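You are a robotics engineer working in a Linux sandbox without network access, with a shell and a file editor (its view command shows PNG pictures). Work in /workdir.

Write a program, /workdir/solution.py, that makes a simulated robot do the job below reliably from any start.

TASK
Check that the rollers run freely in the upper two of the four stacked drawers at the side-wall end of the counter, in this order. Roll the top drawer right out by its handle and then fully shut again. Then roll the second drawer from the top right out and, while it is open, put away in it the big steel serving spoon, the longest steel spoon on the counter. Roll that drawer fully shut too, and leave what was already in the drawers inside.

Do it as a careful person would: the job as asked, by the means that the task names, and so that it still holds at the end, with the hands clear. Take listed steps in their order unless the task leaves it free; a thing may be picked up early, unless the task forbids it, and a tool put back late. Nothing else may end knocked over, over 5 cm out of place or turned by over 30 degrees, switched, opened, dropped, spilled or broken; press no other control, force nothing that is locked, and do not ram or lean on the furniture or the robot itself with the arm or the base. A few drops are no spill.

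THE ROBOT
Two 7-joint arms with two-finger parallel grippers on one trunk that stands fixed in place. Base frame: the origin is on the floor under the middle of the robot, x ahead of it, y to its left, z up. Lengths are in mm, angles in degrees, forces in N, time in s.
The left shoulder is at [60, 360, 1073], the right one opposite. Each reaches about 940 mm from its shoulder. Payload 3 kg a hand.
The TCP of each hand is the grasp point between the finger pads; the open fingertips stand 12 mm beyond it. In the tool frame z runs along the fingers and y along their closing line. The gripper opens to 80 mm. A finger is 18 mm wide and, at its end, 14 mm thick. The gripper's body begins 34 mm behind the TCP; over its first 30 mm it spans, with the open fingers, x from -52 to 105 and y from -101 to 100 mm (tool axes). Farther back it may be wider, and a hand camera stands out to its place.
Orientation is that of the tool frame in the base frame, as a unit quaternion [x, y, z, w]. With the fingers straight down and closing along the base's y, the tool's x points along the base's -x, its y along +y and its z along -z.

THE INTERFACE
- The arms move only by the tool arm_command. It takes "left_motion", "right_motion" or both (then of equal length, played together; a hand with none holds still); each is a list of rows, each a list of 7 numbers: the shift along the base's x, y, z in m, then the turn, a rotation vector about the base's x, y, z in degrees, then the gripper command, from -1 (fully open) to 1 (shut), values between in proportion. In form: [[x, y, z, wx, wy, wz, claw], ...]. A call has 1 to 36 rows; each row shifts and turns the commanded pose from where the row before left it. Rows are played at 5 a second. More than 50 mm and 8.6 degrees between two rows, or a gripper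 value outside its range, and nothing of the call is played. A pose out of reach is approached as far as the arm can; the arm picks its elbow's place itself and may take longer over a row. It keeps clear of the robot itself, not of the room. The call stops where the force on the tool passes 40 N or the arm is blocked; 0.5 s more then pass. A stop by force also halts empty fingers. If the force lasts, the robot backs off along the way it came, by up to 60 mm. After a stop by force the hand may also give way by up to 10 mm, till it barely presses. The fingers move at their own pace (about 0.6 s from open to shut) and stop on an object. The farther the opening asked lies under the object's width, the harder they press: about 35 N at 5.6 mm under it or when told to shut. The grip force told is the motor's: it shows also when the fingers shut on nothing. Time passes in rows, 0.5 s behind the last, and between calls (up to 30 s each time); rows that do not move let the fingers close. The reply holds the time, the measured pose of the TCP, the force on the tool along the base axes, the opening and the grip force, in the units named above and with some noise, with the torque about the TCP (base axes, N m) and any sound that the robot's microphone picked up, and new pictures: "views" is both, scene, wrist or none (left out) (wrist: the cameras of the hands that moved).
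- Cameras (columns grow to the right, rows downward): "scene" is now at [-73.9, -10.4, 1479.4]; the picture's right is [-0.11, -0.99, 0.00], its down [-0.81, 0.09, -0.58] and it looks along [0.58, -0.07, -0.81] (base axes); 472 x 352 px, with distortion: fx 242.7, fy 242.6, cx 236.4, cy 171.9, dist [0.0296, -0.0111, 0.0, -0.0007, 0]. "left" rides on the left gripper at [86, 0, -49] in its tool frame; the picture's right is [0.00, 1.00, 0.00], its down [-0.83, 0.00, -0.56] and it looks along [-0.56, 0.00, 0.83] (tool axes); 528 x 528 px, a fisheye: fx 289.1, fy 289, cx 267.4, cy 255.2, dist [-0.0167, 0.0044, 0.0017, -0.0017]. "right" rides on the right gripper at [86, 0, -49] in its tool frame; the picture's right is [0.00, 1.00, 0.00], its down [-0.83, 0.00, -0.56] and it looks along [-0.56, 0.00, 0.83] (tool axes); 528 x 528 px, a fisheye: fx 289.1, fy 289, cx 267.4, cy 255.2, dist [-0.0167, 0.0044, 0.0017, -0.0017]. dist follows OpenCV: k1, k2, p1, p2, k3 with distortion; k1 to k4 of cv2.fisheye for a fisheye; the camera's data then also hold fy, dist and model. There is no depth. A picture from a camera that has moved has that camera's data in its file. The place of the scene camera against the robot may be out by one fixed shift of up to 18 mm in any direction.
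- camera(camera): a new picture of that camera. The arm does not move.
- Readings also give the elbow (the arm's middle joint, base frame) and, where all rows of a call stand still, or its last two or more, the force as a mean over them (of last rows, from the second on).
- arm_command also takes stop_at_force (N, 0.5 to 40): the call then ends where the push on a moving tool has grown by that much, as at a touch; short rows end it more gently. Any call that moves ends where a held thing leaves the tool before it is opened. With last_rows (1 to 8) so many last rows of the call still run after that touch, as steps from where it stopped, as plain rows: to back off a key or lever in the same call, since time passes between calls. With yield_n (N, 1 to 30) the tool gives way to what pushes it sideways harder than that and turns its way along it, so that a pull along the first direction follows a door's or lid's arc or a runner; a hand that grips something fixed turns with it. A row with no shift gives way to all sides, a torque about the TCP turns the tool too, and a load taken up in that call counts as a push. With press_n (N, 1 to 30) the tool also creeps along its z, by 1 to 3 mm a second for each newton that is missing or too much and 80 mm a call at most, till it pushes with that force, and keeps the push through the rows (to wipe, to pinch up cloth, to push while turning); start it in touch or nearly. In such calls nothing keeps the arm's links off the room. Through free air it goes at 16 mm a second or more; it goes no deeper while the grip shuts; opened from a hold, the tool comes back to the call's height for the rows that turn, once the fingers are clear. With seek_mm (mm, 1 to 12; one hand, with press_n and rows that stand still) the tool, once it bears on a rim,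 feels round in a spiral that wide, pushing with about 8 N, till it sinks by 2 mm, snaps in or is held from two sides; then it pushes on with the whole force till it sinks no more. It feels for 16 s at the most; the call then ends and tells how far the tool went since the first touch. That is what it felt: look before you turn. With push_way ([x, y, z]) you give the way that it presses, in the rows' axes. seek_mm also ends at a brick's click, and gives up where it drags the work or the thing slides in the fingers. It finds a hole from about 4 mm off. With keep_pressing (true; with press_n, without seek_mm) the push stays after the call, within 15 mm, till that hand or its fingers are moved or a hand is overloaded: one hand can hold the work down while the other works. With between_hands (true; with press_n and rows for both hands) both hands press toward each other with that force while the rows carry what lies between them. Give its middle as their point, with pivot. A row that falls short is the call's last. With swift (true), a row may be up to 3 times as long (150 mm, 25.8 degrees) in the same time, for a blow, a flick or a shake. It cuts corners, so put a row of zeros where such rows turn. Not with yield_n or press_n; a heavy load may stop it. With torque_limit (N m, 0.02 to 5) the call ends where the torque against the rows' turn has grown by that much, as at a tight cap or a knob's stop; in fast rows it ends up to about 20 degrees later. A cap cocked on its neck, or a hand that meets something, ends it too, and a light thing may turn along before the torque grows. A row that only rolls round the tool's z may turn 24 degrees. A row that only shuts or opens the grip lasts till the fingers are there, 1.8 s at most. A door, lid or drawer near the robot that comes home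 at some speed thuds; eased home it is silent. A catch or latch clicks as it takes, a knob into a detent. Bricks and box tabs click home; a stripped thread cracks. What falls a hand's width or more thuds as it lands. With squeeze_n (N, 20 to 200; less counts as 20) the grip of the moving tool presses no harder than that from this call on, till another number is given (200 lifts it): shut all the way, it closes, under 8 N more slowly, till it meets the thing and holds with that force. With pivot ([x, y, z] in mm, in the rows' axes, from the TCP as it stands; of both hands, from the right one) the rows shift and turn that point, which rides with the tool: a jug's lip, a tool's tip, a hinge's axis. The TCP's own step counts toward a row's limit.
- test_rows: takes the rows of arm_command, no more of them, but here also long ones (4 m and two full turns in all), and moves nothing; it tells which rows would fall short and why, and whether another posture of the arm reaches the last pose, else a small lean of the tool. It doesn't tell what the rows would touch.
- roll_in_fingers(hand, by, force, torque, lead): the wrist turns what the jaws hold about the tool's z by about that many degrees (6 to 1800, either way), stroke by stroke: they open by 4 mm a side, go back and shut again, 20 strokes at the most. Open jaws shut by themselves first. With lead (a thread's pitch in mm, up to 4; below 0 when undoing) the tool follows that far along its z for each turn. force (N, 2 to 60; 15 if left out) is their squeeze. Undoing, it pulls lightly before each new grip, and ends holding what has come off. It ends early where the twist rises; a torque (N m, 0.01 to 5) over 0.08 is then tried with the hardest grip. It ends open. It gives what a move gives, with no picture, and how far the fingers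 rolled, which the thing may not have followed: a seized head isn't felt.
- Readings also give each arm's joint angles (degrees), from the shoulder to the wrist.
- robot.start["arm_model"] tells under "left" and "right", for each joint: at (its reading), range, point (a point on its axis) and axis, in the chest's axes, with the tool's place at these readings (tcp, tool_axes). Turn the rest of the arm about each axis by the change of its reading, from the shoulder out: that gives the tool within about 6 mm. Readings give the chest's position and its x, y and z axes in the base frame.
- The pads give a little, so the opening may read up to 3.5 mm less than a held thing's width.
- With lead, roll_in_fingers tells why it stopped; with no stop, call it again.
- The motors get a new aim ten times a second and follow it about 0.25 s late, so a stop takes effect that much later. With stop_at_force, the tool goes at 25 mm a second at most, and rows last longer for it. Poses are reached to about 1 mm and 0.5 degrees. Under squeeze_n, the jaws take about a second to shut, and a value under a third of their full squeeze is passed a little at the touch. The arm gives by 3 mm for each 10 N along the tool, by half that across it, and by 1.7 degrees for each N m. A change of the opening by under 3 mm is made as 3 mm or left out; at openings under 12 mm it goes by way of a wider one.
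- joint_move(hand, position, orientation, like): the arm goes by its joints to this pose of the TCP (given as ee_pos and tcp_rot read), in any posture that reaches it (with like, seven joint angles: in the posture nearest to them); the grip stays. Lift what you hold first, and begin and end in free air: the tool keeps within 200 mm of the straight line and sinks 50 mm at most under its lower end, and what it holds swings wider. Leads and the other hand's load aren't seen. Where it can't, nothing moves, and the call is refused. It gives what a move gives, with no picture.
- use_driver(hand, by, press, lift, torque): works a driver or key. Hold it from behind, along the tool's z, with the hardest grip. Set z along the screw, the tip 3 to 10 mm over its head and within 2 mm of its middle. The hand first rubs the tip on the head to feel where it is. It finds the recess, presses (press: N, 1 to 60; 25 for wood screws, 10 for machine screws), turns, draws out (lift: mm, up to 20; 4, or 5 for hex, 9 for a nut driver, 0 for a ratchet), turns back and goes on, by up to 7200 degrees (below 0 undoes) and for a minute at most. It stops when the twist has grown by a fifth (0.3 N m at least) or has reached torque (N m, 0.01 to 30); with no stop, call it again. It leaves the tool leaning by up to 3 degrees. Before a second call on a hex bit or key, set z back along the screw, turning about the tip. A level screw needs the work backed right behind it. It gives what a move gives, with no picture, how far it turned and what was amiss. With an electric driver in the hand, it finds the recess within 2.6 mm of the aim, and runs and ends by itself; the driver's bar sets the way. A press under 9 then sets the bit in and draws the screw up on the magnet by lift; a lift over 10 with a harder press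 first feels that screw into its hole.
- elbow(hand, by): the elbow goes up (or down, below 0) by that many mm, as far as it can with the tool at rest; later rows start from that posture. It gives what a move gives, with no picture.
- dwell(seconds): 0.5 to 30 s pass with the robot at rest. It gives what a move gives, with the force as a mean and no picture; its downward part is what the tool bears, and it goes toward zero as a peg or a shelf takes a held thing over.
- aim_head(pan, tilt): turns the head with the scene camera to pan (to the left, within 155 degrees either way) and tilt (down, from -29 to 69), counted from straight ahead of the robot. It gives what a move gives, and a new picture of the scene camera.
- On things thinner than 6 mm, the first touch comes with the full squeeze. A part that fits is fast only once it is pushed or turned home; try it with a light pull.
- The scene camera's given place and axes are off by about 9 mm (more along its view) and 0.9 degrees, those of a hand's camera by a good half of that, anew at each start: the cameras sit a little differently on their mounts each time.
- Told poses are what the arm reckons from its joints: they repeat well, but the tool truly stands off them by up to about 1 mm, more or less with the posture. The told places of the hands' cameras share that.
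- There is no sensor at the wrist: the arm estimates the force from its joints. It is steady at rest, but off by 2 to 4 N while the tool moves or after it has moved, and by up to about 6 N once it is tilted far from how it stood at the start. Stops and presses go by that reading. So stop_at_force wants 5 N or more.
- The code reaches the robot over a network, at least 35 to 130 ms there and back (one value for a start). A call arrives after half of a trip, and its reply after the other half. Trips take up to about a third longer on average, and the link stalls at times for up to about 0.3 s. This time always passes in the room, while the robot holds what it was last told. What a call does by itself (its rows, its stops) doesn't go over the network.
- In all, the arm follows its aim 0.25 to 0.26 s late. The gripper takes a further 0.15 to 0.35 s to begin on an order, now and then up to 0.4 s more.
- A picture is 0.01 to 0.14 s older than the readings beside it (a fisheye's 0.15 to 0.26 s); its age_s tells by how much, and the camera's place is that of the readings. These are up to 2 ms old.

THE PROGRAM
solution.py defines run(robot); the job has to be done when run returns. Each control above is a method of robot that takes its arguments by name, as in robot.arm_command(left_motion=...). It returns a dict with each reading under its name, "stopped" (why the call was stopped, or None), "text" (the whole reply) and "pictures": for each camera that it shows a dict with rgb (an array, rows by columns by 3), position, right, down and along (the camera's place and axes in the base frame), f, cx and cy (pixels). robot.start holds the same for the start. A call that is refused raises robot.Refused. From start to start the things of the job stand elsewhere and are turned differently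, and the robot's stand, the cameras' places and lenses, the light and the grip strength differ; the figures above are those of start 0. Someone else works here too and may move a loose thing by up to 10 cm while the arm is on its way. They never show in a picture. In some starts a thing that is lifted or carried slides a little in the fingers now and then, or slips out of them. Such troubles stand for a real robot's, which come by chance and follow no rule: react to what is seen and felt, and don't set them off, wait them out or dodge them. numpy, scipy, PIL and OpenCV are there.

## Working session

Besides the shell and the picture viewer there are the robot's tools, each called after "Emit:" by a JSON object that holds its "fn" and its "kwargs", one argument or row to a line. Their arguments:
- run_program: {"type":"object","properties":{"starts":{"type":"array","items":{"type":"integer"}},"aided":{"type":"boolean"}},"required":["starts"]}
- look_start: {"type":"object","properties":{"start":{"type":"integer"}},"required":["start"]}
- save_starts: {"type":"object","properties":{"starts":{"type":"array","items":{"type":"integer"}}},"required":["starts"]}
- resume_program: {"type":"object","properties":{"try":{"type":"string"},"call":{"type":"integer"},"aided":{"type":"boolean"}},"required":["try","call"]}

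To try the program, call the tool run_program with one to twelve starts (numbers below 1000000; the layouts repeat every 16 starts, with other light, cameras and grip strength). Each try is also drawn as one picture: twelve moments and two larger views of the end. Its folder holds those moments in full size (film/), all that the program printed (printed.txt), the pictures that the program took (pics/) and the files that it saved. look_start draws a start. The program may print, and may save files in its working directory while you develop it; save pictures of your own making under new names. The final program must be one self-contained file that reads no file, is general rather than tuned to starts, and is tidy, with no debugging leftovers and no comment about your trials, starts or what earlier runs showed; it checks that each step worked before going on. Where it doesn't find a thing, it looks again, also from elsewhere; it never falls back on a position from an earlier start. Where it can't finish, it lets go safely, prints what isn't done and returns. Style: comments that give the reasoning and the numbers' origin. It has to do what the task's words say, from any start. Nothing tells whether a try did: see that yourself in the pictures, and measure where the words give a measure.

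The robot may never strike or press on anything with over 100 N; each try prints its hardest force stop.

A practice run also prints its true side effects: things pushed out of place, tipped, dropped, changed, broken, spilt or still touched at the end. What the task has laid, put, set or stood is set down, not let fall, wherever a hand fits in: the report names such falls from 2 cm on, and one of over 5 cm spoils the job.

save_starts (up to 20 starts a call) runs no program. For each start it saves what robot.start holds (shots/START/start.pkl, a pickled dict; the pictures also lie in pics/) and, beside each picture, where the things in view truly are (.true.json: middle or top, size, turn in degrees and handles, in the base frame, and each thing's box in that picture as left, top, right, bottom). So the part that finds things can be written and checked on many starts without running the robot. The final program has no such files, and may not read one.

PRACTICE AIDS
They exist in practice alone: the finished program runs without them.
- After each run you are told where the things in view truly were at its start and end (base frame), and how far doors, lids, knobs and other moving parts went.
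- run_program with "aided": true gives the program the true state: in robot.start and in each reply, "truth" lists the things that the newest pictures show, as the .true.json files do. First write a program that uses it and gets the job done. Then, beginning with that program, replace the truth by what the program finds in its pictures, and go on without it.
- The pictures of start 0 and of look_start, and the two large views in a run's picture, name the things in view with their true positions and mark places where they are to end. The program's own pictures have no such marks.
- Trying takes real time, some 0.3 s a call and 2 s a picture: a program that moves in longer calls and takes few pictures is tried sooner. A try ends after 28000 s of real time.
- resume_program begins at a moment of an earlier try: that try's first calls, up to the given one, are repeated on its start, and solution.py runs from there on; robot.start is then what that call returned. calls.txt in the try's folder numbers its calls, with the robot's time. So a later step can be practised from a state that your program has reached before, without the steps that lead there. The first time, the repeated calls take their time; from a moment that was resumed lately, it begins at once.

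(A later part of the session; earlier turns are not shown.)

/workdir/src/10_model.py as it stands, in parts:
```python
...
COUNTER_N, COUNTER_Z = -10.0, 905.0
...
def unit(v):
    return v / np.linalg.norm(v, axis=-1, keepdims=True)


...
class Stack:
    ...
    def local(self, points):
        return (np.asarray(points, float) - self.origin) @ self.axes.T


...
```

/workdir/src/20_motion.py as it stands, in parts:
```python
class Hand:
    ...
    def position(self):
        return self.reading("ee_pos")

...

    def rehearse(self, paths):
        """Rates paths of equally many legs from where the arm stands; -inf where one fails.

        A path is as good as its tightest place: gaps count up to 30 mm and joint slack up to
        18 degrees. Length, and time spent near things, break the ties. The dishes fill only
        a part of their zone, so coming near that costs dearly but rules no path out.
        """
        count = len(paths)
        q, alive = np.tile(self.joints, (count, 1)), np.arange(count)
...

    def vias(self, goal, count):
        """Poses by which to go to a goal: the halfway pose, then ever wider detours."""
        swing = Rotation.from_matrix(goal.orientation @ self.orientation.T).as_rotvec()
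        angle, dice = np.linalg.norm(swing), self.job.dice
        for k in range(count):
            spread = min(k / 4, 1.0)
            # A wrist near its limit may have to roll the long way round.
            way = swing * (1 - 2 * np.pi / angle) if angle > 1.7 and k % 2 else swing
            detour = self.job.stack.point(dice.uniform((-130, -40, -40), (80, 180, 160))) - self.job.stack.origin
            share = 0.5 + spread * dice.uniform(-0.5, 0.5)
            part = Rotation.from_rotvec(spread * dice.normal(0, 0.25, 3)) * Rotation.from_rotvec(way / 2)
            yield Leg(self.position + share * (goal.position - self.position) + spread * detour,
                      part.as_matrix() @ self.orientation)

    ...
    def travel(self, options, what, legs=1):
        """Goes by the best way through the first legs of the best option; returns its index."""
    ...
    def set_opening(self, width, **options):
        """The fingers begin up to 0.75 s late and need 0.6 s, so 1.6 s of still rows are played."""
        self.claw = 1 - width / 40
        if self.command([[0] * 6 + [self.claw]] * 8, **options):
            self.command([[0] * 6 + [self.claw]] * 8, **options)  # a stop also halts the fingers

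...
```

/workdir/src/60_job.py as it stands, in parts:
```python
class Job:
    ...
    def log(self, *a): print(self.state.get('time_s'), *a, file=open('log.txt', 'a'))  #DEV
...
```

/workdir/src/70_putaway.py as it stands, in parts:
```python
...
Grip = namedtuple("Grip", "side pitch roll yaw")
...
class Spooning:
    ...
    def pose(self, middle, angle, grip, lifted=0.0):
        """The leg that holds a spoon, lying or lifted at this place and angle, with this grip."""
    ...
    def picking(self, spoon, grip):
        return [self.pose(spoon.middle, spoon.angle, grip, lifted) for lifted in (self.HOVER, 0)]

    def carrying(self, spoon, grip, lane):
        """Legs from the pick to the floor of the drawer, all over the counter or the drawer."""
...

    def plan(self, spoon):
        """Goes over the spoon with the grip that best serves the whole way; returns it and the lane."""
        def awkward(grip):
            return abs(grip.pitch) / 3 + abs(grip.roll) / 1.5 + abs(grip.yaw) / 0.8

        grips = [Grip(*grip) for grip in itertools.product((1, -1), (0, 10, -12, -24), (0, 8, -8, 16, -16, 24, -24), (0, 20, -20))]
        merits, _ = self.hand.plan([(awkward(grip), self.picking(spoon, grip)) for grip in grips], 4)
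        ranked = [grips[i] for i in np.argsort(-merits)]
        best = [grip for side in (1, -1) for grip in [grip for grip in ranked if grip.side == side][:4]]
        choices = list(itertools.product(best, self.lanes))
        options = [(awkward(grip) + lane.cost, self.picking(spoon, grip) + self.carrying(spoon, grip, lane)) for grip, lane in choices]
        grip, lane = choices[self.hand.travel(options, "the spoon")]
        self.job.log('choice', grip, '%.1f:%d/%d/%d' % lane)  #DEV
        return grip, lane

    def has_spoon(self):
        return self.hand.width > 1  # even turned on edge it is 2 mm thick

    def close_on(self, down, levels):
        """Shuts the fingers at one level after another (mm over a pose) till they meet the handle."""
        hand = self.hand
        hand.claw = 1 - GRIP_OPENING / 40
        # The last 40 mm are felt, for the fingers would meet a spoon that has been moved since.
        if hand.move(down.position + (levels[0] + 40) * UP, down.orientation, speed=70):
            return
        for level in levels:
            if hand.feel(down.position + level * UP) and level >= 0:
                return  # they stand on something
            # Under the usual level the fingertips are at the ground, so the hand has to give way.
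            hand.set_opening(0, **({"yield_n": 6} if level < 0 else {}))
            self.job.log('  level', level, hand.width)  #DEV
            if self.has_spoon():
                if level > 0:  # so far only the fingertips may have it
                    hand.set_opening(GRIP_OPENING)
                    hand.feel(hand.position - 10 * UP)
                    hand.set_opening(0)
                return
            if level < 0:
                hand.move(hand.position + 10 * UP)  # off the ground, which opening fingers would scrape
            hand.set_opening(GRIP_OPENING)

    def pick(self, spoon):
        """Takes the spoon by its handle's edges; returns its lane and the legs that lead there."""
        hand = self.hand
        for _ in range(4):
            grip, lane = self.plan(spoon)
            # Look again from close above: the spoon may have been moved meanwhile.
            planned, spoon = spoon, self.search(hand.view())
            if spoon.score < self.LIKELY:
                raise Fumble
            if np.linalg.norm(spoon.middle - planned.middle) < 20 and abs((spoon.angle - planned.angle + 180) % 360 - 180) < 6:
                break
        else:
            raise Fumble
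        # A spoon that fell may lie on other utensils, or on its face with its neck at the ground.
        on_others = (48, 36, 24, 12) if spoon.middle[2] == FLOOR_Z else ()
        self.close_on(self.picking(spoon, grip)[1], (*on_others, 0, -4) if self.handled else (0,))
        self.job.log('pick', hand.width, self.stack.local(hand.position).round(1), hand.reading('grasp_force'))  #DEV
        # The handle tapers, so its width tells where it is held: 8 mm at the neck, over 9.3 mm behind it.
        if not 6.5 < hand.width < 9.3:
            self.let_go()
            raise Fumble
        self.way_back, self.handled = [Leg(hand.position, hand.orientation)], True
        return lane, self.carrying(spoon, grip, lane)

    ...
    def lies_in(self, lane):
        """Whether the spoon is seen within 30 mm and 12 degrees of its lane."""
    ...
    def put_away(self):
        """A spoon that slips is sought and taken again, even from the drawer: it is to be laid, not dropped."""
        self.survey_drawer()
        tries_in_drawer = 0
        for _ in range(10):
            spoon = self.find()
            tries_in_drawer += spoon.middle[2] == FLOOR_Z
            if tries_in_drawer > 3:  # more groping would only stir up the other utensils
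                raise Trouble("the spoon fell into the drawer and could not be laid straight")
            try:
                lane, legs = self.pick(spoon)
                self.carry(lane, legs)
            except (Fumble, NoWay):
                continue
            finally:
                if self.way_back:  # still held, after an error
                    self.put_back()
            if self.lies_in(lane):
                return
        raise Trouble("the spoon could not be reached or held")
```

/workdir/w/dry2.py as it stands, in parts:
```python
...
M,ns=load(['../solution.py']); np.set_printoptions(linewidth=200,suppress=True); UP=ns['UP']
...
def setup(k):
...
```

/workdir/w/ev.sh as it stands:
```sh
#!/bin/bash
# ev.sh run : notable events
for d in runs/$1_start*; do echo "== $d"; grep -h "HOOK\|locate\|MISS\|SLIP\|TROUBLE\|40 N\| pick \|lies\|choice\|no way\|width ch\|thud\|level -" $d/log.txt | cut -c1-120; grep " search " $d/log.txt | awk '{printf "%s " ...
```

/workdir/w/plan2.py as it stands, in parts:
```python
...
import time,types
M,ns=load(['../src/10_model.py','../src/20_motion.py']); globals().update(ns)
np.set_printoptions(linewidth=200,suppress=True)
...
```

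Emit:
{"fn": "run_program", "kwargs": {
  "starts": [44,64,105,89,75,91,45,46]
}}

```text
start 44: the program ran to its end; ended at 212 s after 78 calls; force stops 0; side effects: none; picture: runs/031_start44/film.png
truly, at the start (base frame, mm): top drawer middle [841.0, -292.0, 779.0], slid to 0.0 (shut 0.0, open 475.0); second drawer middle [841.0, -292.0, 635.0], slid to 0.0 (shut 0.0, open 475.0); serving spoon middle [660.0, -253.0, 916.0], turned 43.0 degrees
truly, at the end (base frame, mm): top drawer middle [841.0, -292.0, 779.0], slid to 0.1 (shut 0.0, open 475.0); second drawer middle [841.0, -292.0, 635.0], slid to 0.0 (shut 0.0, open 475.0); carrot dish middle [914.0, -452.0, 937.0], turned -135.0 degrees; third drawer middle [841.0, -292.0, 491.0], slid to 0.0 (shut 0.0, open 475.0); small wooden spoon middle [941.0, -331.0, 909.0], turned -22.0 degrees
truly, parts that move: top drawer slides from 0 (shut) to 475 (open) mm: 0 at the start, 0 to 448.2 on the way, 0.1 at the end; second drawer slides from 0 (shut) to 475 (open) mm: 0 at the start, 0 to 448.3 on the way, 0 at the end; third drawer slides from 0 (shut) to 475 (open) mm: 0 at the start, 0 to 0 on the way, 0 at the end
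Drawer 1 meets the robot's own deck at about 448 of 475 mm.
Drawer 2 meets the robot's own deck at about 449 of 475 mm.
Both drawers ran and are shut, with the spoon in the second.

start 64: the program ran to its end; ended at 250 s after 93 calls; force stops 0; side effects: none; picture: runs/031_start64/film.png
truly, at the start (base frame, mm): top drawer middle [841.0, -222.0, 779.0], slid to 0.0 (shut 0.0, open 475.0); second drawer middle [841.0, -222.0, 635.0], slid to 0.0 (shut 0.0, open 475.0); serving spoon middle [688.0, -243.0, 916.0], turned 62.0 degrees; carrot dish middle [914.0, -381.0, 937.0], turned -135.0 degrees
truly, at the end (base frame, mm): top drawer middle [841.0, -222.0, 779.0], slid to 0.0 (shut 0.0, open 475.0); second drawer middle [841.0, -222.0, 635.0], slid to 0.0 (shut 0.0, open 475.0); carrot dish middle [914.0, -381.0, 937.0], turned -135.0 degrees; third drawer middle [841.0, -222.0, 491.0], slid to 0.0 (shut 0.0, open 475.0); small wooden spoon middle [941.0, -260.0, 909.0], turned -22.0 degrees
truly, parts that move: top drawer slides from 0 (shut) to 475 (open) mm: 0 at the start, 0 to 448.2 on the way, 0 at the end; second drawer slides from 0 (shut) to 475 (open) mm: 0 at the start, 0 to 448.3 on the way, 0 at the end; third drawer slides from 0 (shut) to 475 (open) mm: 0 at the start, 0 to 0 on the way, 0 at the end
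Drawer 1 meets the robot's own deck at about 450 of 475 mm.
Drawer 2 meets the robot's own deck at about 448 of 475 mm.
Both drawers ran and are shut, with the spoon in the second.

start 105: the program ran to its end; ended at 197 s after 75 calls; force stops 0; side effects: none; picture: runs/031_start105/film.png
truly, at the start (base frame, mm): top drawer middle [770.0, -292.0, 779.0], slid to 0.0 (shut 0.0, open 475.0); second drawer middle [770.0, -292.0, 635.0], slid to 0.0 (shut 0.0, open 475.0); serving spoon middle [599.0, -278.0, 916.0], turned -14.0 degrees
truly, at the end (base frame, mm): top drawer middle [770.0, -292.0, 779.0], slid to 0.1 (shut 0.0, open 475.0); second drawer middle [770.0, -292.0, 635.0], slid to 0.1 (shut 0.0, open 475.0); carrot dish middle [844.0, -452.0, 937.0], turned -135.0 degrees; third drawer middle [770.0, -292.0, 491.0], slid to 0.0 (shut 0.0, open 475.0); small wooden spoon middle [871.0, -331.0, 909.0], turned -22.0 degrees
truly, parts that move: top drawer slides from 0 (shut) to 475 (open) mm: 0 at the start, 0 to 348.3 on the way, 0.1 at the end; second drawer slides from 0 (shut) to 475 (open) mm: 0 at the start, 0 to 348.3 on the way, 0.1 at the end; third drawer slides from 0 (shut) to 475 (open) mm: 0 at the start, 0 to 0 on the way, 0 at the end
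Drawer 1 meets the robot's own deck at about 348 of 475 mm.
Drawer 2 meets the robot's own deck at about 348 of 475 mm.
Both drawers ran and are shut, with the spoon in the second.

start 89: the program ran to its end; ended at 234 s after 90 calls; force stops 0; side effects: none; picture: runs/031_start89/film.png
truly, at the start (base frame, mm): top drawer middle [771.0, -292.0, 779.0], slid to 0.0 (shut 0.0, open 475.0); second drawer middle [771.0, -292.0, 635.0], slid to 0.0 (shut 0.0, open 475.0); serving spoon middle [599.0, -278.0, 916.0], turned -14.0 degrees
truly, at the end (base frame, mm): top drawer middle [771.0, -292.0, 779.0], slid to 0.0 (shut 0.0, open 475.0); second drawer middle [771.0, -292.0, 635.0], slid to 0.0 (shut 0.0, open 475.0); carrot dish middle [844.0, -452.0, 937.0], turned -135.0 degrees; third drawer middle [771.0, -292.0, 491.0], slid to 0.0 (shut 0.0, open 475.0); small wooden spoon middle [871.0, -330.0, 909.0], turned -22.0 degrees
truly, parts that move: top drawer slides from 0 (shut) to 475 (open) mm: 0 at the start, 0 to 348.3 on the way, 0 at the end; second drawer slides from 0 (shut) to 475 (open) mm: 0 at the start, 0 to 348.3 on the way, 0 at the end; third drawer slides from 0 (shut) to 475 (open) mm: 0 at the start, 0 to 0 on the way, 0 at the end
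Drawer 1 meets the robot's own deck at about 348 of 475 mm.
Drawer 2 meets the robot's own deck at about 348 of 475 mm.
Both drawers ran and are shut, with the spoon in the second.

start 75: the program ran to its end; ended at 361 s after 117 calls; force stops 0; side effects: none; picture: runs/031_start75/film.png
truly, at the start (base frame, mm): top drawer middle [983.0, -222.0, 779.0], slid to 0.0 (shut 0.0, open 475.0); second drawer middle [983.0, -222.0, 635.0], slid to 0.0 (shut 0.0, open 475.0); serving spoon middle [874.0, -246.0, 916.0], turned -148.0 degrees; dial middle [453.0, -877.0, 953.0], turned to 0.0 degrees (shut 0.0, open 355.0); kitchen scale tare button middle [628.0, -683.0, 924.0], slid to -0.0 (shut 0.0, open 2.0); kitchen timer middle [453.0, -877.0, 922.0], turned -145.0 degrees; teaspoon middle [608.0, -778.0, 912.0], turned -49.0 degrees; store cupboard drawer middle [552.0, -653.0, 779.0], slid to -0.0 (shut 0.0, open 475.0); wooden spoon middle [591.0, -859.0, 913.0], turned -42.0 degrees; kitchen scale middle [728.0, -700.0, 914.0], turned -132.0 degrees; salt dish middle [548.0, -958.0, 928.0], turned -135.0 degrees
truly, at the end (base frame, mm): top drawer middle [982.0, -221.0, 779.0], slid to 0.2 (shut 0.0, open 475.0); second drawer middle [983.0, -222.0, 635.0], slid to 0.0 (shut 0.0, open 475.0); serving spoon middle [929.0, -217.0, 916.0], turned -155.0 degrees; carrot dish middle [1056.0, -381.0, 937.0], turned -135.0 degrees; third drawer middle [983.0, -222.0, 491.0], slid to 0.0 (shut 0.0, open 475.0); small wooden spoon middle [1083.0, -260.0, 909.0], turned -22.0 degrees
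truly, parts that move: top drawer slides from 0 (shut) to 475 (open) mm: 0 at the start, 0 to 475 on the way, 0.2 at the end; second drawer slides from 0 (shut) to 475 (open) mm: 0 at the start, 0 to 475 on the way, 0 at the end; dial turns from 0 (shut) to 355 (open) degrees: 0 at the start, 0 to 0 on the way, 0 at the end; kitchen scale tare button slides from 0 (shut) to 2 (open) mm: -0 at the start, -0 to -0 on the way, -0 at the end; store cupboard drawer slides from 0 (shut) to 475 (open) mm: -0 at the start, -0 to -0 on the way, -0 at the end; third drawer slides from 0 (shut) to 475 (open) mm: 0 at the start, 0 to 0 on the way, 0 at the end
Stopped: the spoon could not be reached or held.
Not done: lay the spoon in it.

start 91: the program ran to its end; ended at 380 s after 116 calls; force stops 0; side effects: none; picture: runs/031_start91/film.png
truly, at the start (base frame, mm): top drawer middle [983.0, -222.0, 779.0], slid to 0.0 (shut 0.0, open 475.0); second drawer middle [983.0, -222.0, 635.0], slid to 0.0 (shut 0.0, open 475.0); serving spoon middle [874.0, -246.0, 916.0], turned -148.0 degrees
truly, at the end (base frame, mm): top drawer middle [983.0, -222.0, 779.0], slid to 0.1 (shut 0.0, open 475.0); second drawer middle [983.0, -222.0, 635.0], slid to 0.1 (shut 0.0, open 475.0); serving spoon middle [920.0, -215.0, 916.0], turned -153.0 degrees; carrot dish middle [1056.0, -381.0, 937.0], turned -135.0 degrees; third drawer middle [983.0, -222.0, 491.0], slid to 0.0 (shut 0.0, open 475.0); small wooden spoon middle [1083.0, -260.0, 909.0], turned -22.0 degrees
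truly, parts that move: top drawer slides from 0 (shut) to 475 (open) mm: 0 at the start, 0 to 474.9 on the way, 0.1 at the end; second drawer slides from 0 (shut) to 475 (open) mm: 0 at the start, 0 to 475 on the way, 0.1 at the end; third drawer slides from 0 (shut) to 475 (open) mm: 0 at the start, 0 to 0 on the way, 0 at the end
Stopped: the spoon could not be reached or held.
Not done: lay the spoon in it.

start 45: the program ran to its end; ended at 213 s after 78 calls; force stops 0; side effects: none; picture: runs/031_start45/film.png
truly, at the start (base frame, mm): top drawer middle [841.0, -292.0, 779.0], slid to 0.0 (shut 0.0, open 475.0); second drawer middle [841.0, -292.0, 635.0], slid to 0.0 (shut 0.0, open 475.0); serving spoon middle [713.0, -336.0, 916.0], turned -155.0 degrees
truly, at the end (base frame, mm): top drawer middle [841.0, -292.0, 779.0], slid to 0.0 (shut 0.0, open 475.0); second drawer middle [841.0, -292.0, 635.0], slid to 0.1 (shut 0.0, open 475.0); carrot dish middle [914.0, -452.0, 937.0], turned -135.0 degrees; third drawer middle [841.0, -292.0, 491.0], slid to 0.0 (shut 0.0, open 475.0); small wooden spoon middle [941.0, -330.0, 909.0], turned -22.0 degrees
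truly, parts that move: top drawer slides from 0 (shut) to 475 (open) mm: 0 at the start, 0 to 448.2 on the way, 0 at the end; second drawer slides from 0 (shut) to 475 (open) mm: 0 at the start, 0 to 448.2 on the way, 0.1 at the end; third drawer slides from 0 (shut) to 475 (open) mm: 0 at the start, 0 to 0 on the way, 0 at the end
Drawer 1 meets the robot's own deck at about 448 of 475 mm.
Drawer 2 meets the robot's own deck at about 448 of 475 mm.
Both drawers ran and are shut, with the spoon in the second.

start 46: the program ran to its end; ended at 220 s after 78 calls; force stops 0; side effects: none; picture: runs/031_start46/film.png
truly, at the start (base frame, mm): top drawer middle [983.0, -222.0, 779.0], slid to 0.0 (shut 0.0, open 475.0); second drawer middle [983.0, -222.0, 635.0], slid to 0.0 (shut 0.0, open 475.0); serving spoon middle [759.0, -255.0, 916.0], turned -88.0 degrees
truly, at the end (base frame, mm): top drawer middle [982.0, -222.0, 779.0], slid to 0.2 (shut 0.0, open 475.0); second drawer middle [983.0, -222.0, 635.0], slid to 0.1 (shut 0.0, open 475.0); carrot dish middle [1056.0, -381.0, 937.0], turned -135.0 degrees; third drawer middle [983.0, -222.0, 491.0], slid to 0.0 (shut 0.0, open 475.0); small wooden spoon middle [1083.0, -260.0, 909.0], turned -22.0 degrees
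truly, parts that move: top drawer slides from 0 (shut) to 475 (open) mm: 0 at the start, 0 to 475 on the way, 0.2 at the end; second drawer slides from 0 (shut) to 475 (open) mm: 0 at the start, 0 to 475 on the way, 0.1 at the end; third drawer slides from 0 (shut) to 475 (open) mm: 0 at the start, 0 to 0 on the way, 0 at the end; store cupboard drawer slides from 0 (shut) to 475 (open) mm: -0 at the start, -0 to -0 on the way, -0 at the end
Both drawers ran and are shut, with the spoon in the second.
```

```bash
cd /workdir && for s in 75 91; do echo == $s; cut -c1-150 runs/031_start$s/log.txt | sed -n '/lanes/,$p' | head -48; done; w/ev.sh 031 | grep -v "^[0-9. ]*$" | head -40
```

```text
== 75
142.2 lanes 0.0:20/90/0 0.1:125/90/0 0.2:30/-90/0 1.3:20/90/5 1.3:125/90/5 1.4:-95/90/5 1.4:125/-90/0 1.4:30/-90/5 1.5:20/90/-6 1.6:125/90/-6 1.7:30/-
142.2 plan right 0 merit 56 gap 80 slack 18 dish 215 87 108
147.8 at look for the spoon [-150. -129. 1132.] [-145.  -52.  121.   48.   42.   97.   40.]
148.9 search [ -92. -187.  905.] 167.0 0.59
148.9 plan right 45 merit 47 gap 32 slack 19 dish 25 139 672
148.9 plan right 5 merit 28 gap 15 slack 17 dish 25 72 576
158.6 at the spoon [-116. -182. 1075.] [-145.  -50.  131.   60.   37.   69.  -40.]
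158.6 choice Grip(side=1, pitch=-12, roll=8, yaw=0) 1.4:-95/90/5
159.7 search [ -90. -189.  905.] 167.0 0.68
170.4   level 0 9.0
170.4 pick 9.0 [-112.4 -183.6  932.1] 34.9
171.4 leg [-114. -184.  952.] [-0.7 -0.8 -7.8] 2.3
171.4 width changed 2.3
173.6 leg [-113. -144.  960.] [ 0.3 -0.5 -0.1] 2.3
177.9 leg [-95. 261. 957.] [-0.6  0.4 -0.8] 2.3
180.9 leg [-95. 260. 713.] [-0.4  0.1  0. ] 2.3
184.0   stop right [-94.7 260.9 661.2] 2.3 stopped in row 13 (right hand): the force on the tool changed by as much as was asked; the commanded pose n
184.0 leg [-95. 261. 661.] [-0.4  0.8 26. ] 2.3
195.4   stop right [-112.7 -183.8  951.1] 2.3 stopped in row 4 (right hand): the force on the tool changed by as much as was asked; the commanded pose
203.1 plan right 0 merit 57 gap 156 slack 19 dish 123 82 108
206.7 at look for the spoon [-150. -131. 1131.] [-144.  -52.  119.   49.   44.   96.   40.]
207.8 search [ -33. -207.  905.] 158.5 0.66
207.8 plan right 72 merit 23 gap 15 slack 19 dish 30 43 672
207.8 plan right 0 merit 57 gap 211 slack 20 dish 214 93 108
222.5 at look for the spoon [-151. -130. 1130.] [-144.  -52.  119.   49.   44.   96.   40.]
223.6 search [ -33. -207.  905.] 158.5 0.67
223.6 plan right 72 merit 23 gap 15 slack 19 dish 30 46 672
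223.6 plan right 0 merit 57 gap 211 slack 20 dish 215 91 108
237.3 at look for the spoon [-149. -131. 1130.] [-144.  -52.  119.   49.   44.   96.   40.]
238.3 search [ -33. -207.  905.] 158.5 0.66
238.3 plan right 72 merit 23 gap 15 slack 19 dish 30 44 672
238.3 plan right 0 merit 57 gap 211 slack 20 dish 214 97 108
251.9 at look for the spoon [-151. -130. 1130.] [-144.  -52.  119.   50.   44.   96.   39.]
253.0 search [ -33. -207.  905.] 158.5 0.66
253.0 plan right 72 merit 23 gap 15 slack 20 dish 30 54 672
253.0 plan right 0 merit 57 gap 211 slack 20 dish 215 101 108
267.9 at look for the spoon [-150. -130. 1129.] [-144.  -52.  119.   49.   44.   96.   40.]
269.0 search [ -33. -207.  905.] 158.5 0.66
269.0 plan right 72 merit 23 gap 15 slack 19 dish 30 45 672
269.0 plan right 0 merit 57 gap 210 slack 20 dish 214 102 108
280.4 at look for the spoon [-149. -130. 1131.] [-144.  -52.  119.   48.   44.   97.   39.]
281.5 search [ -32. -207.  905.] 158.5 0.67
281.5 plan right 72 merit 23 gap 15 slack 19 dish 30 49 672
281.5 plan right 0 merit 57 gap 211 slack 20 dish 215 95 108
293.0 at look for the spoon [-150. -130. 1130.] [-144.  -52.  119.   49.   44.   96.   39.]
294.1 search [ -33. -207.  905.] 158.5 0.67
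294.1 plan right 72 merit 23 gap 15 slack 20 dish 30 51 672
294.1 plan right 0 merit 57 gap 211 slack 20 dish 215 97 108
== 91
138.3 lanes 0.0:130/90/0 0.0:25/90/0 0.8:125/-90/0 1.3:130/90/5 1.3:25/90/5 1.4:35/-90/0 1.5:130/90/-6 1.5:-100/90/5 1.5:25/90/-6 2.1:125/-90/5 2.3:12
138.3 plan right 0 merit 56 gap 80 slack 24 dish 215 87 108
143.2 at look for the spoon [-151. -130. 1130.] [ 4. 40.  8. 51. -5. 89. 55.]
144.3 search [ -93. -187.  905.] 167.0 0.61
144.3 plan right 42 merit 50 gap 29 slack 25 dish 14 142 672
144.3 plan right 79 merit 36 gap 25 slack 14 dish 14 85 576
158.0 at the spoon [-116. -181. 1072.] [ -13.   53.   42.   49.  -30.   77. -196.]
158.0 choice Grip(side=-1, pitch=10, roll=0, yaw=0) 1.5:-100/90/5
159.1 search [ -95. -186.  905.] 166.5 0.55
169.4   level 0 6.5
169.4 pick 6.5 [-117.9 -183.7  935.6] 31.6
178.2 plan right 0 merit 56 gap 143 slack 19 dish 105 32 108
186.3 at look for the spoon [-149. -131. 1129.] [ 6. 41.  5. 49. -3. 90. 54.]
187.4 search [ -36. -197.  905.] 174.0 0.61
187.4 plan right 72 merit 23 gap 15 slack 22 dish 25 46 672
187.4 plan right 26 merit 15 gap 15 slack 16 dish 42 18 576
187.4 plan right 25 merit 16 gap 15 slack 17 dish 42 58 2304
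206.6 at the spoon [ -59. -194. 1083.] [  9.  54.   7.  42. -23.  64. -24.]
206.6 choice Grip(side=1, pitch=-12, roll=24, yaw=0) 1.5:-100/90/5
207.7 search [ -38. -198.  905.] 174.0 0.69
217.4   level 0 2.5
217.4 pick 2.5 [ -61.4 -196.   934.8] 32.0
226.9 plan right 0 merit 56 gap 149 slack 20 dish 133 81 108
231.2 at look for the spoon [-150. -130. 1130.] [ 8. 40.  2. 50. -1. 89. 54.]
232.3 search [ -38. -200.  905.] 164.0 0.59
232.3 plan right 66 merit 25 gap 12 slack 24 dish 17 56 672
232.3 plan right 0 merit 57 gap 211 slack 24 dish 215 94 108
248.6 at look for the spoon [-150. -129. 1129.] [ 8. 40.  2. 51. -1. 89. 54.]
249.7 search [ -38. -201.  905.] 164.0 0.57
249.7 plan right 66 merit 25 gap 12 slack 24 dish 16 46 672
249.7 plan right 0 merit 57 gap 210 slack 24 dish 215 99 108
265.6 at look for the spoon [-150. -130. 1131.] [ 8. 40.  2. 50. -1. 90. 54.]
266.7 search [ -38. -200.  905.] 164.0 0.58
266.7 plan right 66 merit 25 gap 12 slack 24 dish 17 55 672
266.7 plan right 0 merit 57 gap 211 slack 23 dish 215 97 108
279.6 at look for the spoon [-150. -130. 1130.] [ 8. 40.  2. 50. -1. 89. 53.]
280.7 search [ -38. -200.  905.] 164.0 0.59
280.7 plan right 66 merit 25 gap 12 slack 24 dish 17 61 672
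280.7 plan right 0 merit 57 gap 211 slack 24 dish 214 94 108
294.6 at look for the spoon [-150. -130. 1130.] [ 8. 40.  2. 50. -1. 89. 54.]
295.6 search [ -37. -200.  905.] 164.0 0.58
295.6 plan right 66 merit 25 gap 12 slack 24 dish 17 51 672
295.6 plan right 0 merit 57 gap 211 slack 24 dish 215 92 108
310.4 at look for the spoon [-149. -130. 1130.] [ 8. 40.  2. 50. -1. 89. 54.]
311.5 search [ -38. -200.  905.] 164.0 0.59
311.5 plan right 66 merit 25 gap 12 slack 24 dish 17 51 672
311.5 plan right 0 merit 57 gap 211 slack 24 dish 215 101 108
323.6 at look for the spoon [-150. -130. 1130.] [ 8. 40.  2. 50. -1. 89. 54.]
== runs/031_start105
133.3 choice Grip(side=-1, pitch=0, roll=0, yaw=0) 0.2:20/90/0
144.2 pick 7.9 [ -98.3 -137.5  920.8] 37.1
169.5 lies [ 18. 122. 617.] 90.0 0.47
== runs/031_start44
147.3 choice Grip(side=-1, pitch=0, roll=0, yaw=0) 0.1:25/90/0
158.2 pick 7.8 [-73.3 -93.3 921.1] 43.1
180.3 lies [ 25. 206. 617.] 90.0 0.52
== runs/031_start45
147.6 choice Grip(side=1, pitch=0, roll=0, yaw=0) 1.2:35/-90/0
158.2 pick 7.9 [-146.2 -178.9  922.4] 36.1
181.3 lies [ 33. 211. 617.] -90.0 0.58
== runs/031_start46
153.7 choice Grip(side=1, pitch=0, roll=0, yaw=0) 1.4:-100/90/5
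165.3 pick 7.9 [-200.6 -129.4  920.6] 43.3
189.1 lies [-104.  236.  617.] 90.0 0.58
== runs/031_start64
148.2 choice Grip(side=-1, pitch=0, roll=0, yaw=0) 0.2:20/90/0
159.2 pick 8.2 [ -95.7 -144.2  921.1] 22.0
160.3 SLIP [ -96. -144.  956.] None
186.1 choice Grip(side=-1, pitch=0, roll=0, yaw=0) 0.2:20/90/0
196.5 pick 8.2 [ -98.8 -145.1  920.9] 22.2
218.4 lies [ 18. 201. 617.] 90.0 0.47
== runs/031_start75
158.6 choice Grip(side=1, pitch=-12, roll=8, yaw=0) 1.4:-95/90/5
170.4 pick 9.0 [-112.4 -183.6  932.1] 34.9
171.4 width changed 2.3
TROUBLE the spoon could not be reached or held
== runs/031_start89
134.3 choice Grip(side=-1, pitch=0, roll=0, yaw=0) 0.1:20/90/0
147.3 pick 32.0 [ -96.5 -139.7  921.2] 0.2
170.4 choice Grip(side=-1, pitch=0, roll=0, yaw=0) 0.1:20/90/0
182.1 pick 7.8 [ -11.9 -175.6  920.1] 43.4
207.1 lies [ 18. 122. 617.] 90.0 0.46
== runs/031_start91
158.0 choice Grip(side=-1, pitch=10, roll=0, yaw=0) 1.5:-100/90/5
169.4 pick 6.5 [-117.9 -183.7  935.6] 31.6
206.6 choice Grip(side=1, pitch=-12, roll=24, yaw=0) 1.5:-100/90/5
217.4 pick 2.5 [ -61.4 -196.   934.8] 32.0
TROUBLE the spoon could not be reached or held
```

View /workdir/runs/031_start75/film.png

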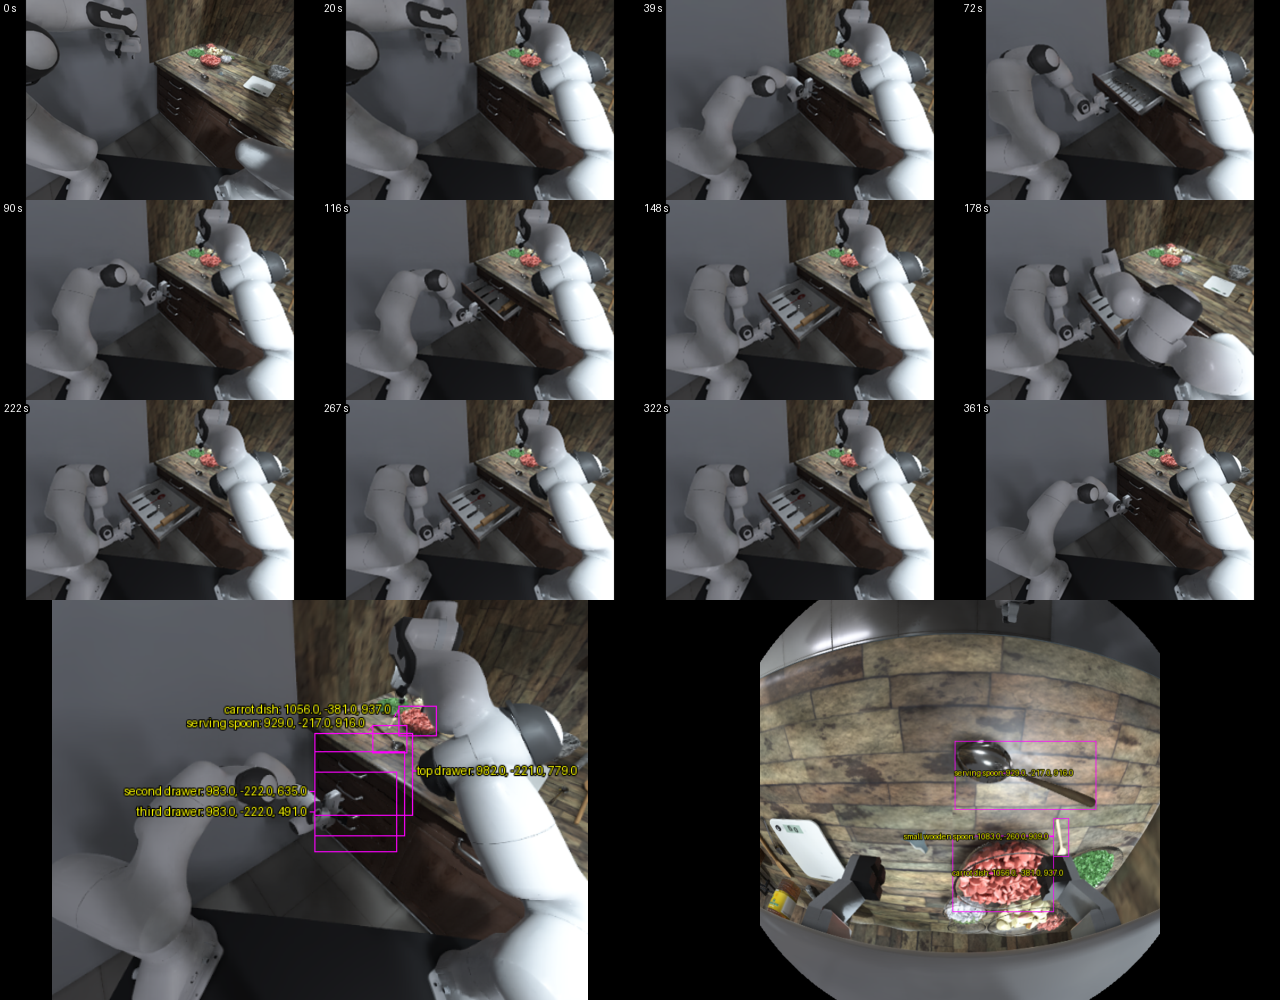

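```bash
cd /workdir/w && cat > far.py <<'E'
from dry2 import *
job,S=setup(11); st=job.stack; h=S.hand; s0=job.robot.st
print(np.degrees(h.model.limits).round().tolist(), np.degrees(h.joints).round())
G=ns['Grip']; it=ns['itertools']
for m,an in (((-33,-207),158.5),((-38,-200),164)):
    sp=ns['Spoon'](np.array([*m,905.]),an,1)
    grips=[G(*g) for g in it.product((1,-1),(0,10,20,30,-12,-24),(0,8,-8,16,-16,24,-24),(0,20,-20))]
    me,_=h.plan([(0,S.picking(sp,g)) for g in grips],8)
    for i in np.argsort(-me)[:25]:
        if not np.isfinite(me[i]): break
        g=grips[i]; row=[]
        for n in range(1,6):
            mm,_=h.plan([(0,S.picking(sp,g)+S.carrying(sp,g,l)[:n]) for l in S.lanes],4); row.append(mm.max())
        print(tuple(g),round(me[i]),np.round(row))
    print()
E
python3 far.py
```

```text
[[-164.0, 164.0], [-99.0, 99.0], [-164.0, 164.0], [6.0, 174.0], [-164.0, 164.0], [-33.0, 179.0], [-209.0, 119.0]] [ 6. 41.  5. 50. -4. 90. 55.]
(-1, 30, -8, -20) 52 [52. 52. 52. 51. 24.]
(-1, 30, 8, -20) 52 [ 52.  52.  30. -inf  33.]
(-1, 30, 8, 0) 52 [52. 52. 34. 51.  9.]
(-1, 30, -16, -20) 49 [49. 49. 49. 48. 33.]
(-1, 30, 16, -20) 49 [ 46.  49.  29. -inf  28.]
(-1, 30, 16, 0) 49 [ 47.  49.  48. -inf -inf]
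(-1, 30, 0, -20) 49 [48. 48. 48. 47. 33.]
(1, -24, -24, -20) 43 [ 42.  42.  42.  41. -inf]
(1, -24, 24, 0) 42 [ 42.  42.  41.  41. -inf]
(1, -24, 24, 20) 42 [ 42.  42.  41.  41. -inf]
(1, -24, -16, -20) 42 [ 42.  42.  41.  40. -inf]
(1, -24, 16, 0) 42 [ 42.  41.  41.  40. -inf]
(1, -24, 16, 20) 42 [ 41.  41.  41.  40. -inf]
(-1, 30, -8, 0) 40 [40. 40. 39. 39. 21.]
(-1, 30, -24, -20) 40 [39. 39. 39. 38. 33.]
(1, -24, -8, -20) 38 [ 38.  38.  37.  37. -inf]
(1, -24, 8, 0) 38 [ 38.  38.  37.  37. -inf]
(1, -12, 24, 20) 35 [35. 35. 35. 34. 32.]
(-1, 30, -16, 0) 34 [34. 34. 33. 32. 18.]
(1, -24, 0, -20) 33 [ 33.  33.  32.  32. -inf]
(-1, 20, 8, 0) 33 [ 32.  33. -inf  29.  19.]
(-1, 20, -16, -20) 32 [32. 32. 28. 31. 19.]
(1, -24, 8, -20) 31 [ 31.  31.  30.  29. -inf]
(1, -24, 8, 20) 27 [ 27.  27.  26.  25. -inf]
(1, -24, 16, -20) 26 [ 25.  25.  25.  24. -inf]

(-1, 30, -8, -20) 52 [52. 52. 52. 51. 33.]
(-1, 30, 8, 0) 52 [ 52.  52.  51.  33. -inf]
(-1, 20, 8, 0) 50 [50. 50. 49. 48. 37.]
(-1, 30, -16, -20) 49 [49. 49. 49. 48. 33.]
(-1, 30, 16, -20) 49 [ 49.  49.  47. -inf -inf]
(-1, 30, 0, -20) 48 [ 48.  48.  48.  47. -inf]
(1, -12, 24, 20) 44 [44. 44. 44. 43. 37.]
(1, -24, -24, -20) 42 [ 42.  42.  42.  41. -inf]
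(-1, 20, 0, -20) 42 [41. 41. 41. 41. 29.]
(1, -24, 24, -20) 42 [ 42.  42.  41.  41. -inf]
(1, -24, 24, 0) 42 [ 42.  42.  41.  41. -inf]
(1, -24, 24, 20) 42 [ 42.  42.  41.  41. -inf]
(1, -24, -16, -20) 42 [ 42.  42.  40.  40. -inf]
(1, -24, 16, -20) 42 [ 42.  42.  41.  40. -inf]
(1, -24, 16, 0) 42 [ 41.  41.  41.  40. -inf]
(1, -24, 16, 20) 41 [ 41.  41.  41.  40. -inf]
(-1, 30, 0, 0) 41 [41. 41. 41. 38. 26.]
(-1, 30, -8, 0) 40 [40. 40. 39. 39. 21.]
(-1, 30, -24, -20) 39 [39. 39. 39. 38. 33.]
(-1, 30, 24, 0) 39 [ 21.  39. -inf -inf -inf]
(-1, 20, -8, -20) 39 [40. 40. 39. 38. 27.]
(1, -24, -8, -20) 38 [ 38.  38.  37.  37. -inf]
(1, -24, 8, -20) 38 [ 38.  38.  37.  37. -inf]
(-1, 20, 8, -20) 38 [38. 38. 37. 36. 25.]
(1, -24, 8, 0) 38 [ 38.  38.  37.  37. -inf]
```

```bash
cd /workdir && python3 - <<'E'
p='src/70_putaway.py'; s=open(p).read()
a=s.index('    def plan(self, spoon):'); b=s.index('    def has_spoon')
s=s[:a]+'''    def fetching(self, spoon, grip):
        """Legs from the pick to a place on the counter 90 mm nearer to the shoulder."""
        step = 90 * unit((self.stack.local(self.hand.model.points[0]) - spoon.middle) * (1, 1, 0))
        step[1] = min(step[1], max(COUNTER_N - 15 - spoon.middle[1] - 137 * abs(np.sin(np.radians(spoon.angle))), 0))
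        return [self.pose(spoon.middle + shift, spoon.angle, grip, lifted) for shift, lifted in ((0, 15), (step, 15), (step, 0))]

    def moving(self, spoon, grip, lane):
        return self.carrying(spoon, grip, lane) if lane else self.fetching(spoon, grip)

    def plan(self, spoon):
        """Goes over the spoon with the grip that best serves the whole way; returns it and the lane.

        A spoon at the end of the arm's reach needs a hand that is pitched too far to go down
        among the utensils. It is then only fetched nearer, and the lane is None.
        """
        def awkward(grip):
            return abs(grip.pitch) / 3 + abs(grip.roll) / 1.5 + abs(grip.yaw) / 0.8

        def best(grips):
            return [grip for side in (1, -1) for grip in [grip for grip in grips if grip.side == side][:4]]

        # Rolled by more than 16 degrees, the fingers pinch with their very tips and tip the spoon on edge.
        grips = [Grip(*grip) for grip in itertools.product((1, -1), (0, 10, 20, 30, -12, -24), (0, 8, -8, 16, -16), (0, 20, -20))]
        merits, _ = self.hand.plan([(awkward(grip), self.picking(spoon, grip)) for grip in grips], 4)
        ranked = [grips[i] for i in np.argsort(-merits)]
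        choices = list(itertools.product(best([grip for grip in ranked if abs(grip.pitch) <= 12]), self.lanes))
        if spoon.middle[2] == COUNTER_Z:
            choices += [(grip, None) for grip in best(ranked)]
        options = [(awkward(grip) + (lane.cost if lane else 30), self.picking(spoon, grip) + self.moving(spoon, grip, lane))
                   for grip, lane in choices]
        grip, lane = choices[self.hand.travel(options, "the spoon")]
        self.job.log('choice', grip, '%.1f:%d/%d/%d' % lane if lane else 'FETCH')  #DEV
        return grip, lane

'''+s[b:]
s=s.replace('''            # Under the usual level the fingertips are at the ground, so the hand has to give way.
            hand.set_opening(0, **({"yield_n": 6} if level < 0 else {}))
            self.job.log('  level', level, hand.width)  #DEV
            if self.has_spoon():
''','''            height = hand.position[2]
            hand.set_opening(0, yield_n=6)  # the hand gives way if the fingertips meet the ground or the bowl
            self.job.log('  level', level, hand.width, round(hand.position[2] - height, 1))  #DEV
            if self.has_spoon() and hand.position[2] < height + 6:  # on the bowl they ride up by 10 mm
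''')
s=s.replace("return lane, self.carrying(spoon, grip, lane)","return lane, self.moving(spoon, grip, lane)")
s=s.replace("            if self.lies_in(lane):","            if lane and self.lies_in(lane):")
open(p,'w').write(s)
p='src/20_motion.py'; s=open(p).read()
print(s[s.index('    def rehearse'):s.index('    def vias')])
E
```

```text
    def rehearse(self, paths):
        """Rates paths of equally many legs from where the arm stands; -inf where one fails.

        A path is as good as its tightest place: gaps count up to 30 mm and joint slack up to
        18 degrees. Length, and time spent near things, break the ties. The dishes fill only
        a part of their zone, so coming near that costs dearly but rules no path out.
        """
        count = len(paths)
        q, alive = np.tile(self.joints, (count, 1)), np.arange(count)
        (gap, dish_gap, slack), cost = np.full((3, count), np.inf), np.zeros(count)
        position, orientation = np.tile(self.position, (count, 1)), np.tile(self.orientation, (count, 1, 1))
        slid = np.array(self.job.slid)
        # An arm that stands too near to something may leave: it has 120 mm of its way to gain room.
        lack, gone = max(15 - self.clearance(q[:1], slid, True)[0][0], 0), np.zeros(count)
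        for number, legs in enumerate(zip(*paths)):
            goal, goal_orientation, goal_slid, rise = (np.array(column) for column in zip(*legs))
            goal_slid = slid if goal_slid[0] is None else goal_slid[0]
            swing = Rotation.from_matrix(goal_orientation @ orientation.transpose(0, 2, 1)).as_rotvec()
            length = np.max([np.linalg.norm(goal - position, axis=1) / 35,
                             np.linalg.norm(swing, axis=1) / 0.15, np.abs(rise) / 15], 0)
            steps = int(length[alive].max()) + 1
            for t in np.arange(1, steps + 1) / steps:
                aim = Rotation.from_rotvec(t * swing[alive]).as_matrix() @ orientation[alive]
                q[alive], miss = self.model.follow(
                    q[alive], (position + t * (goal - position))[alive], aim, rise[alive] / steps)
                # Two legs lead through free air; after those, the fingers are meant to touch things.
                here, to_dishes = self.clearance(q[alive], slid + t * (goal_slid - slid), number < 2)
                gone += 35 * length / steps
                here += lack * np.clip(1 - gone[alive] / 120, 0, 1)
                gap[alive] = np.minimum(gap[alive], np.where(miss < 3, here, -1))
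                dish_gap[alive] = np.minimum(dish_gap[alive], to_dishes)
                slack[alive] = np.minimum(slack[alive], self.model.slack(q[alive]))
                cost[alive] += length[alive] / steps * (0.05 + np.clip(60 - here, 0, 60) / 300)
                alive = alive[(gap[alive] > 8) & (slack[alive] > 0)]  # corners jut 8 mm out of the balls
                if not len(alive):
                    return np.full(count, -np.inf)
            position, orientation, slid = goal, goal_orientation, goal_slid
        merit = np.full(count, -np.inf)
        merit[alive] = (np.minimum(gap, 30) + 1.5 * np.minimum(slack, 18) + np.minimum(dish_gap - 15, 0) - cost)[alive]
        self.dbg = (gap, slack, dish_gap)  #DEV
        return merit
```

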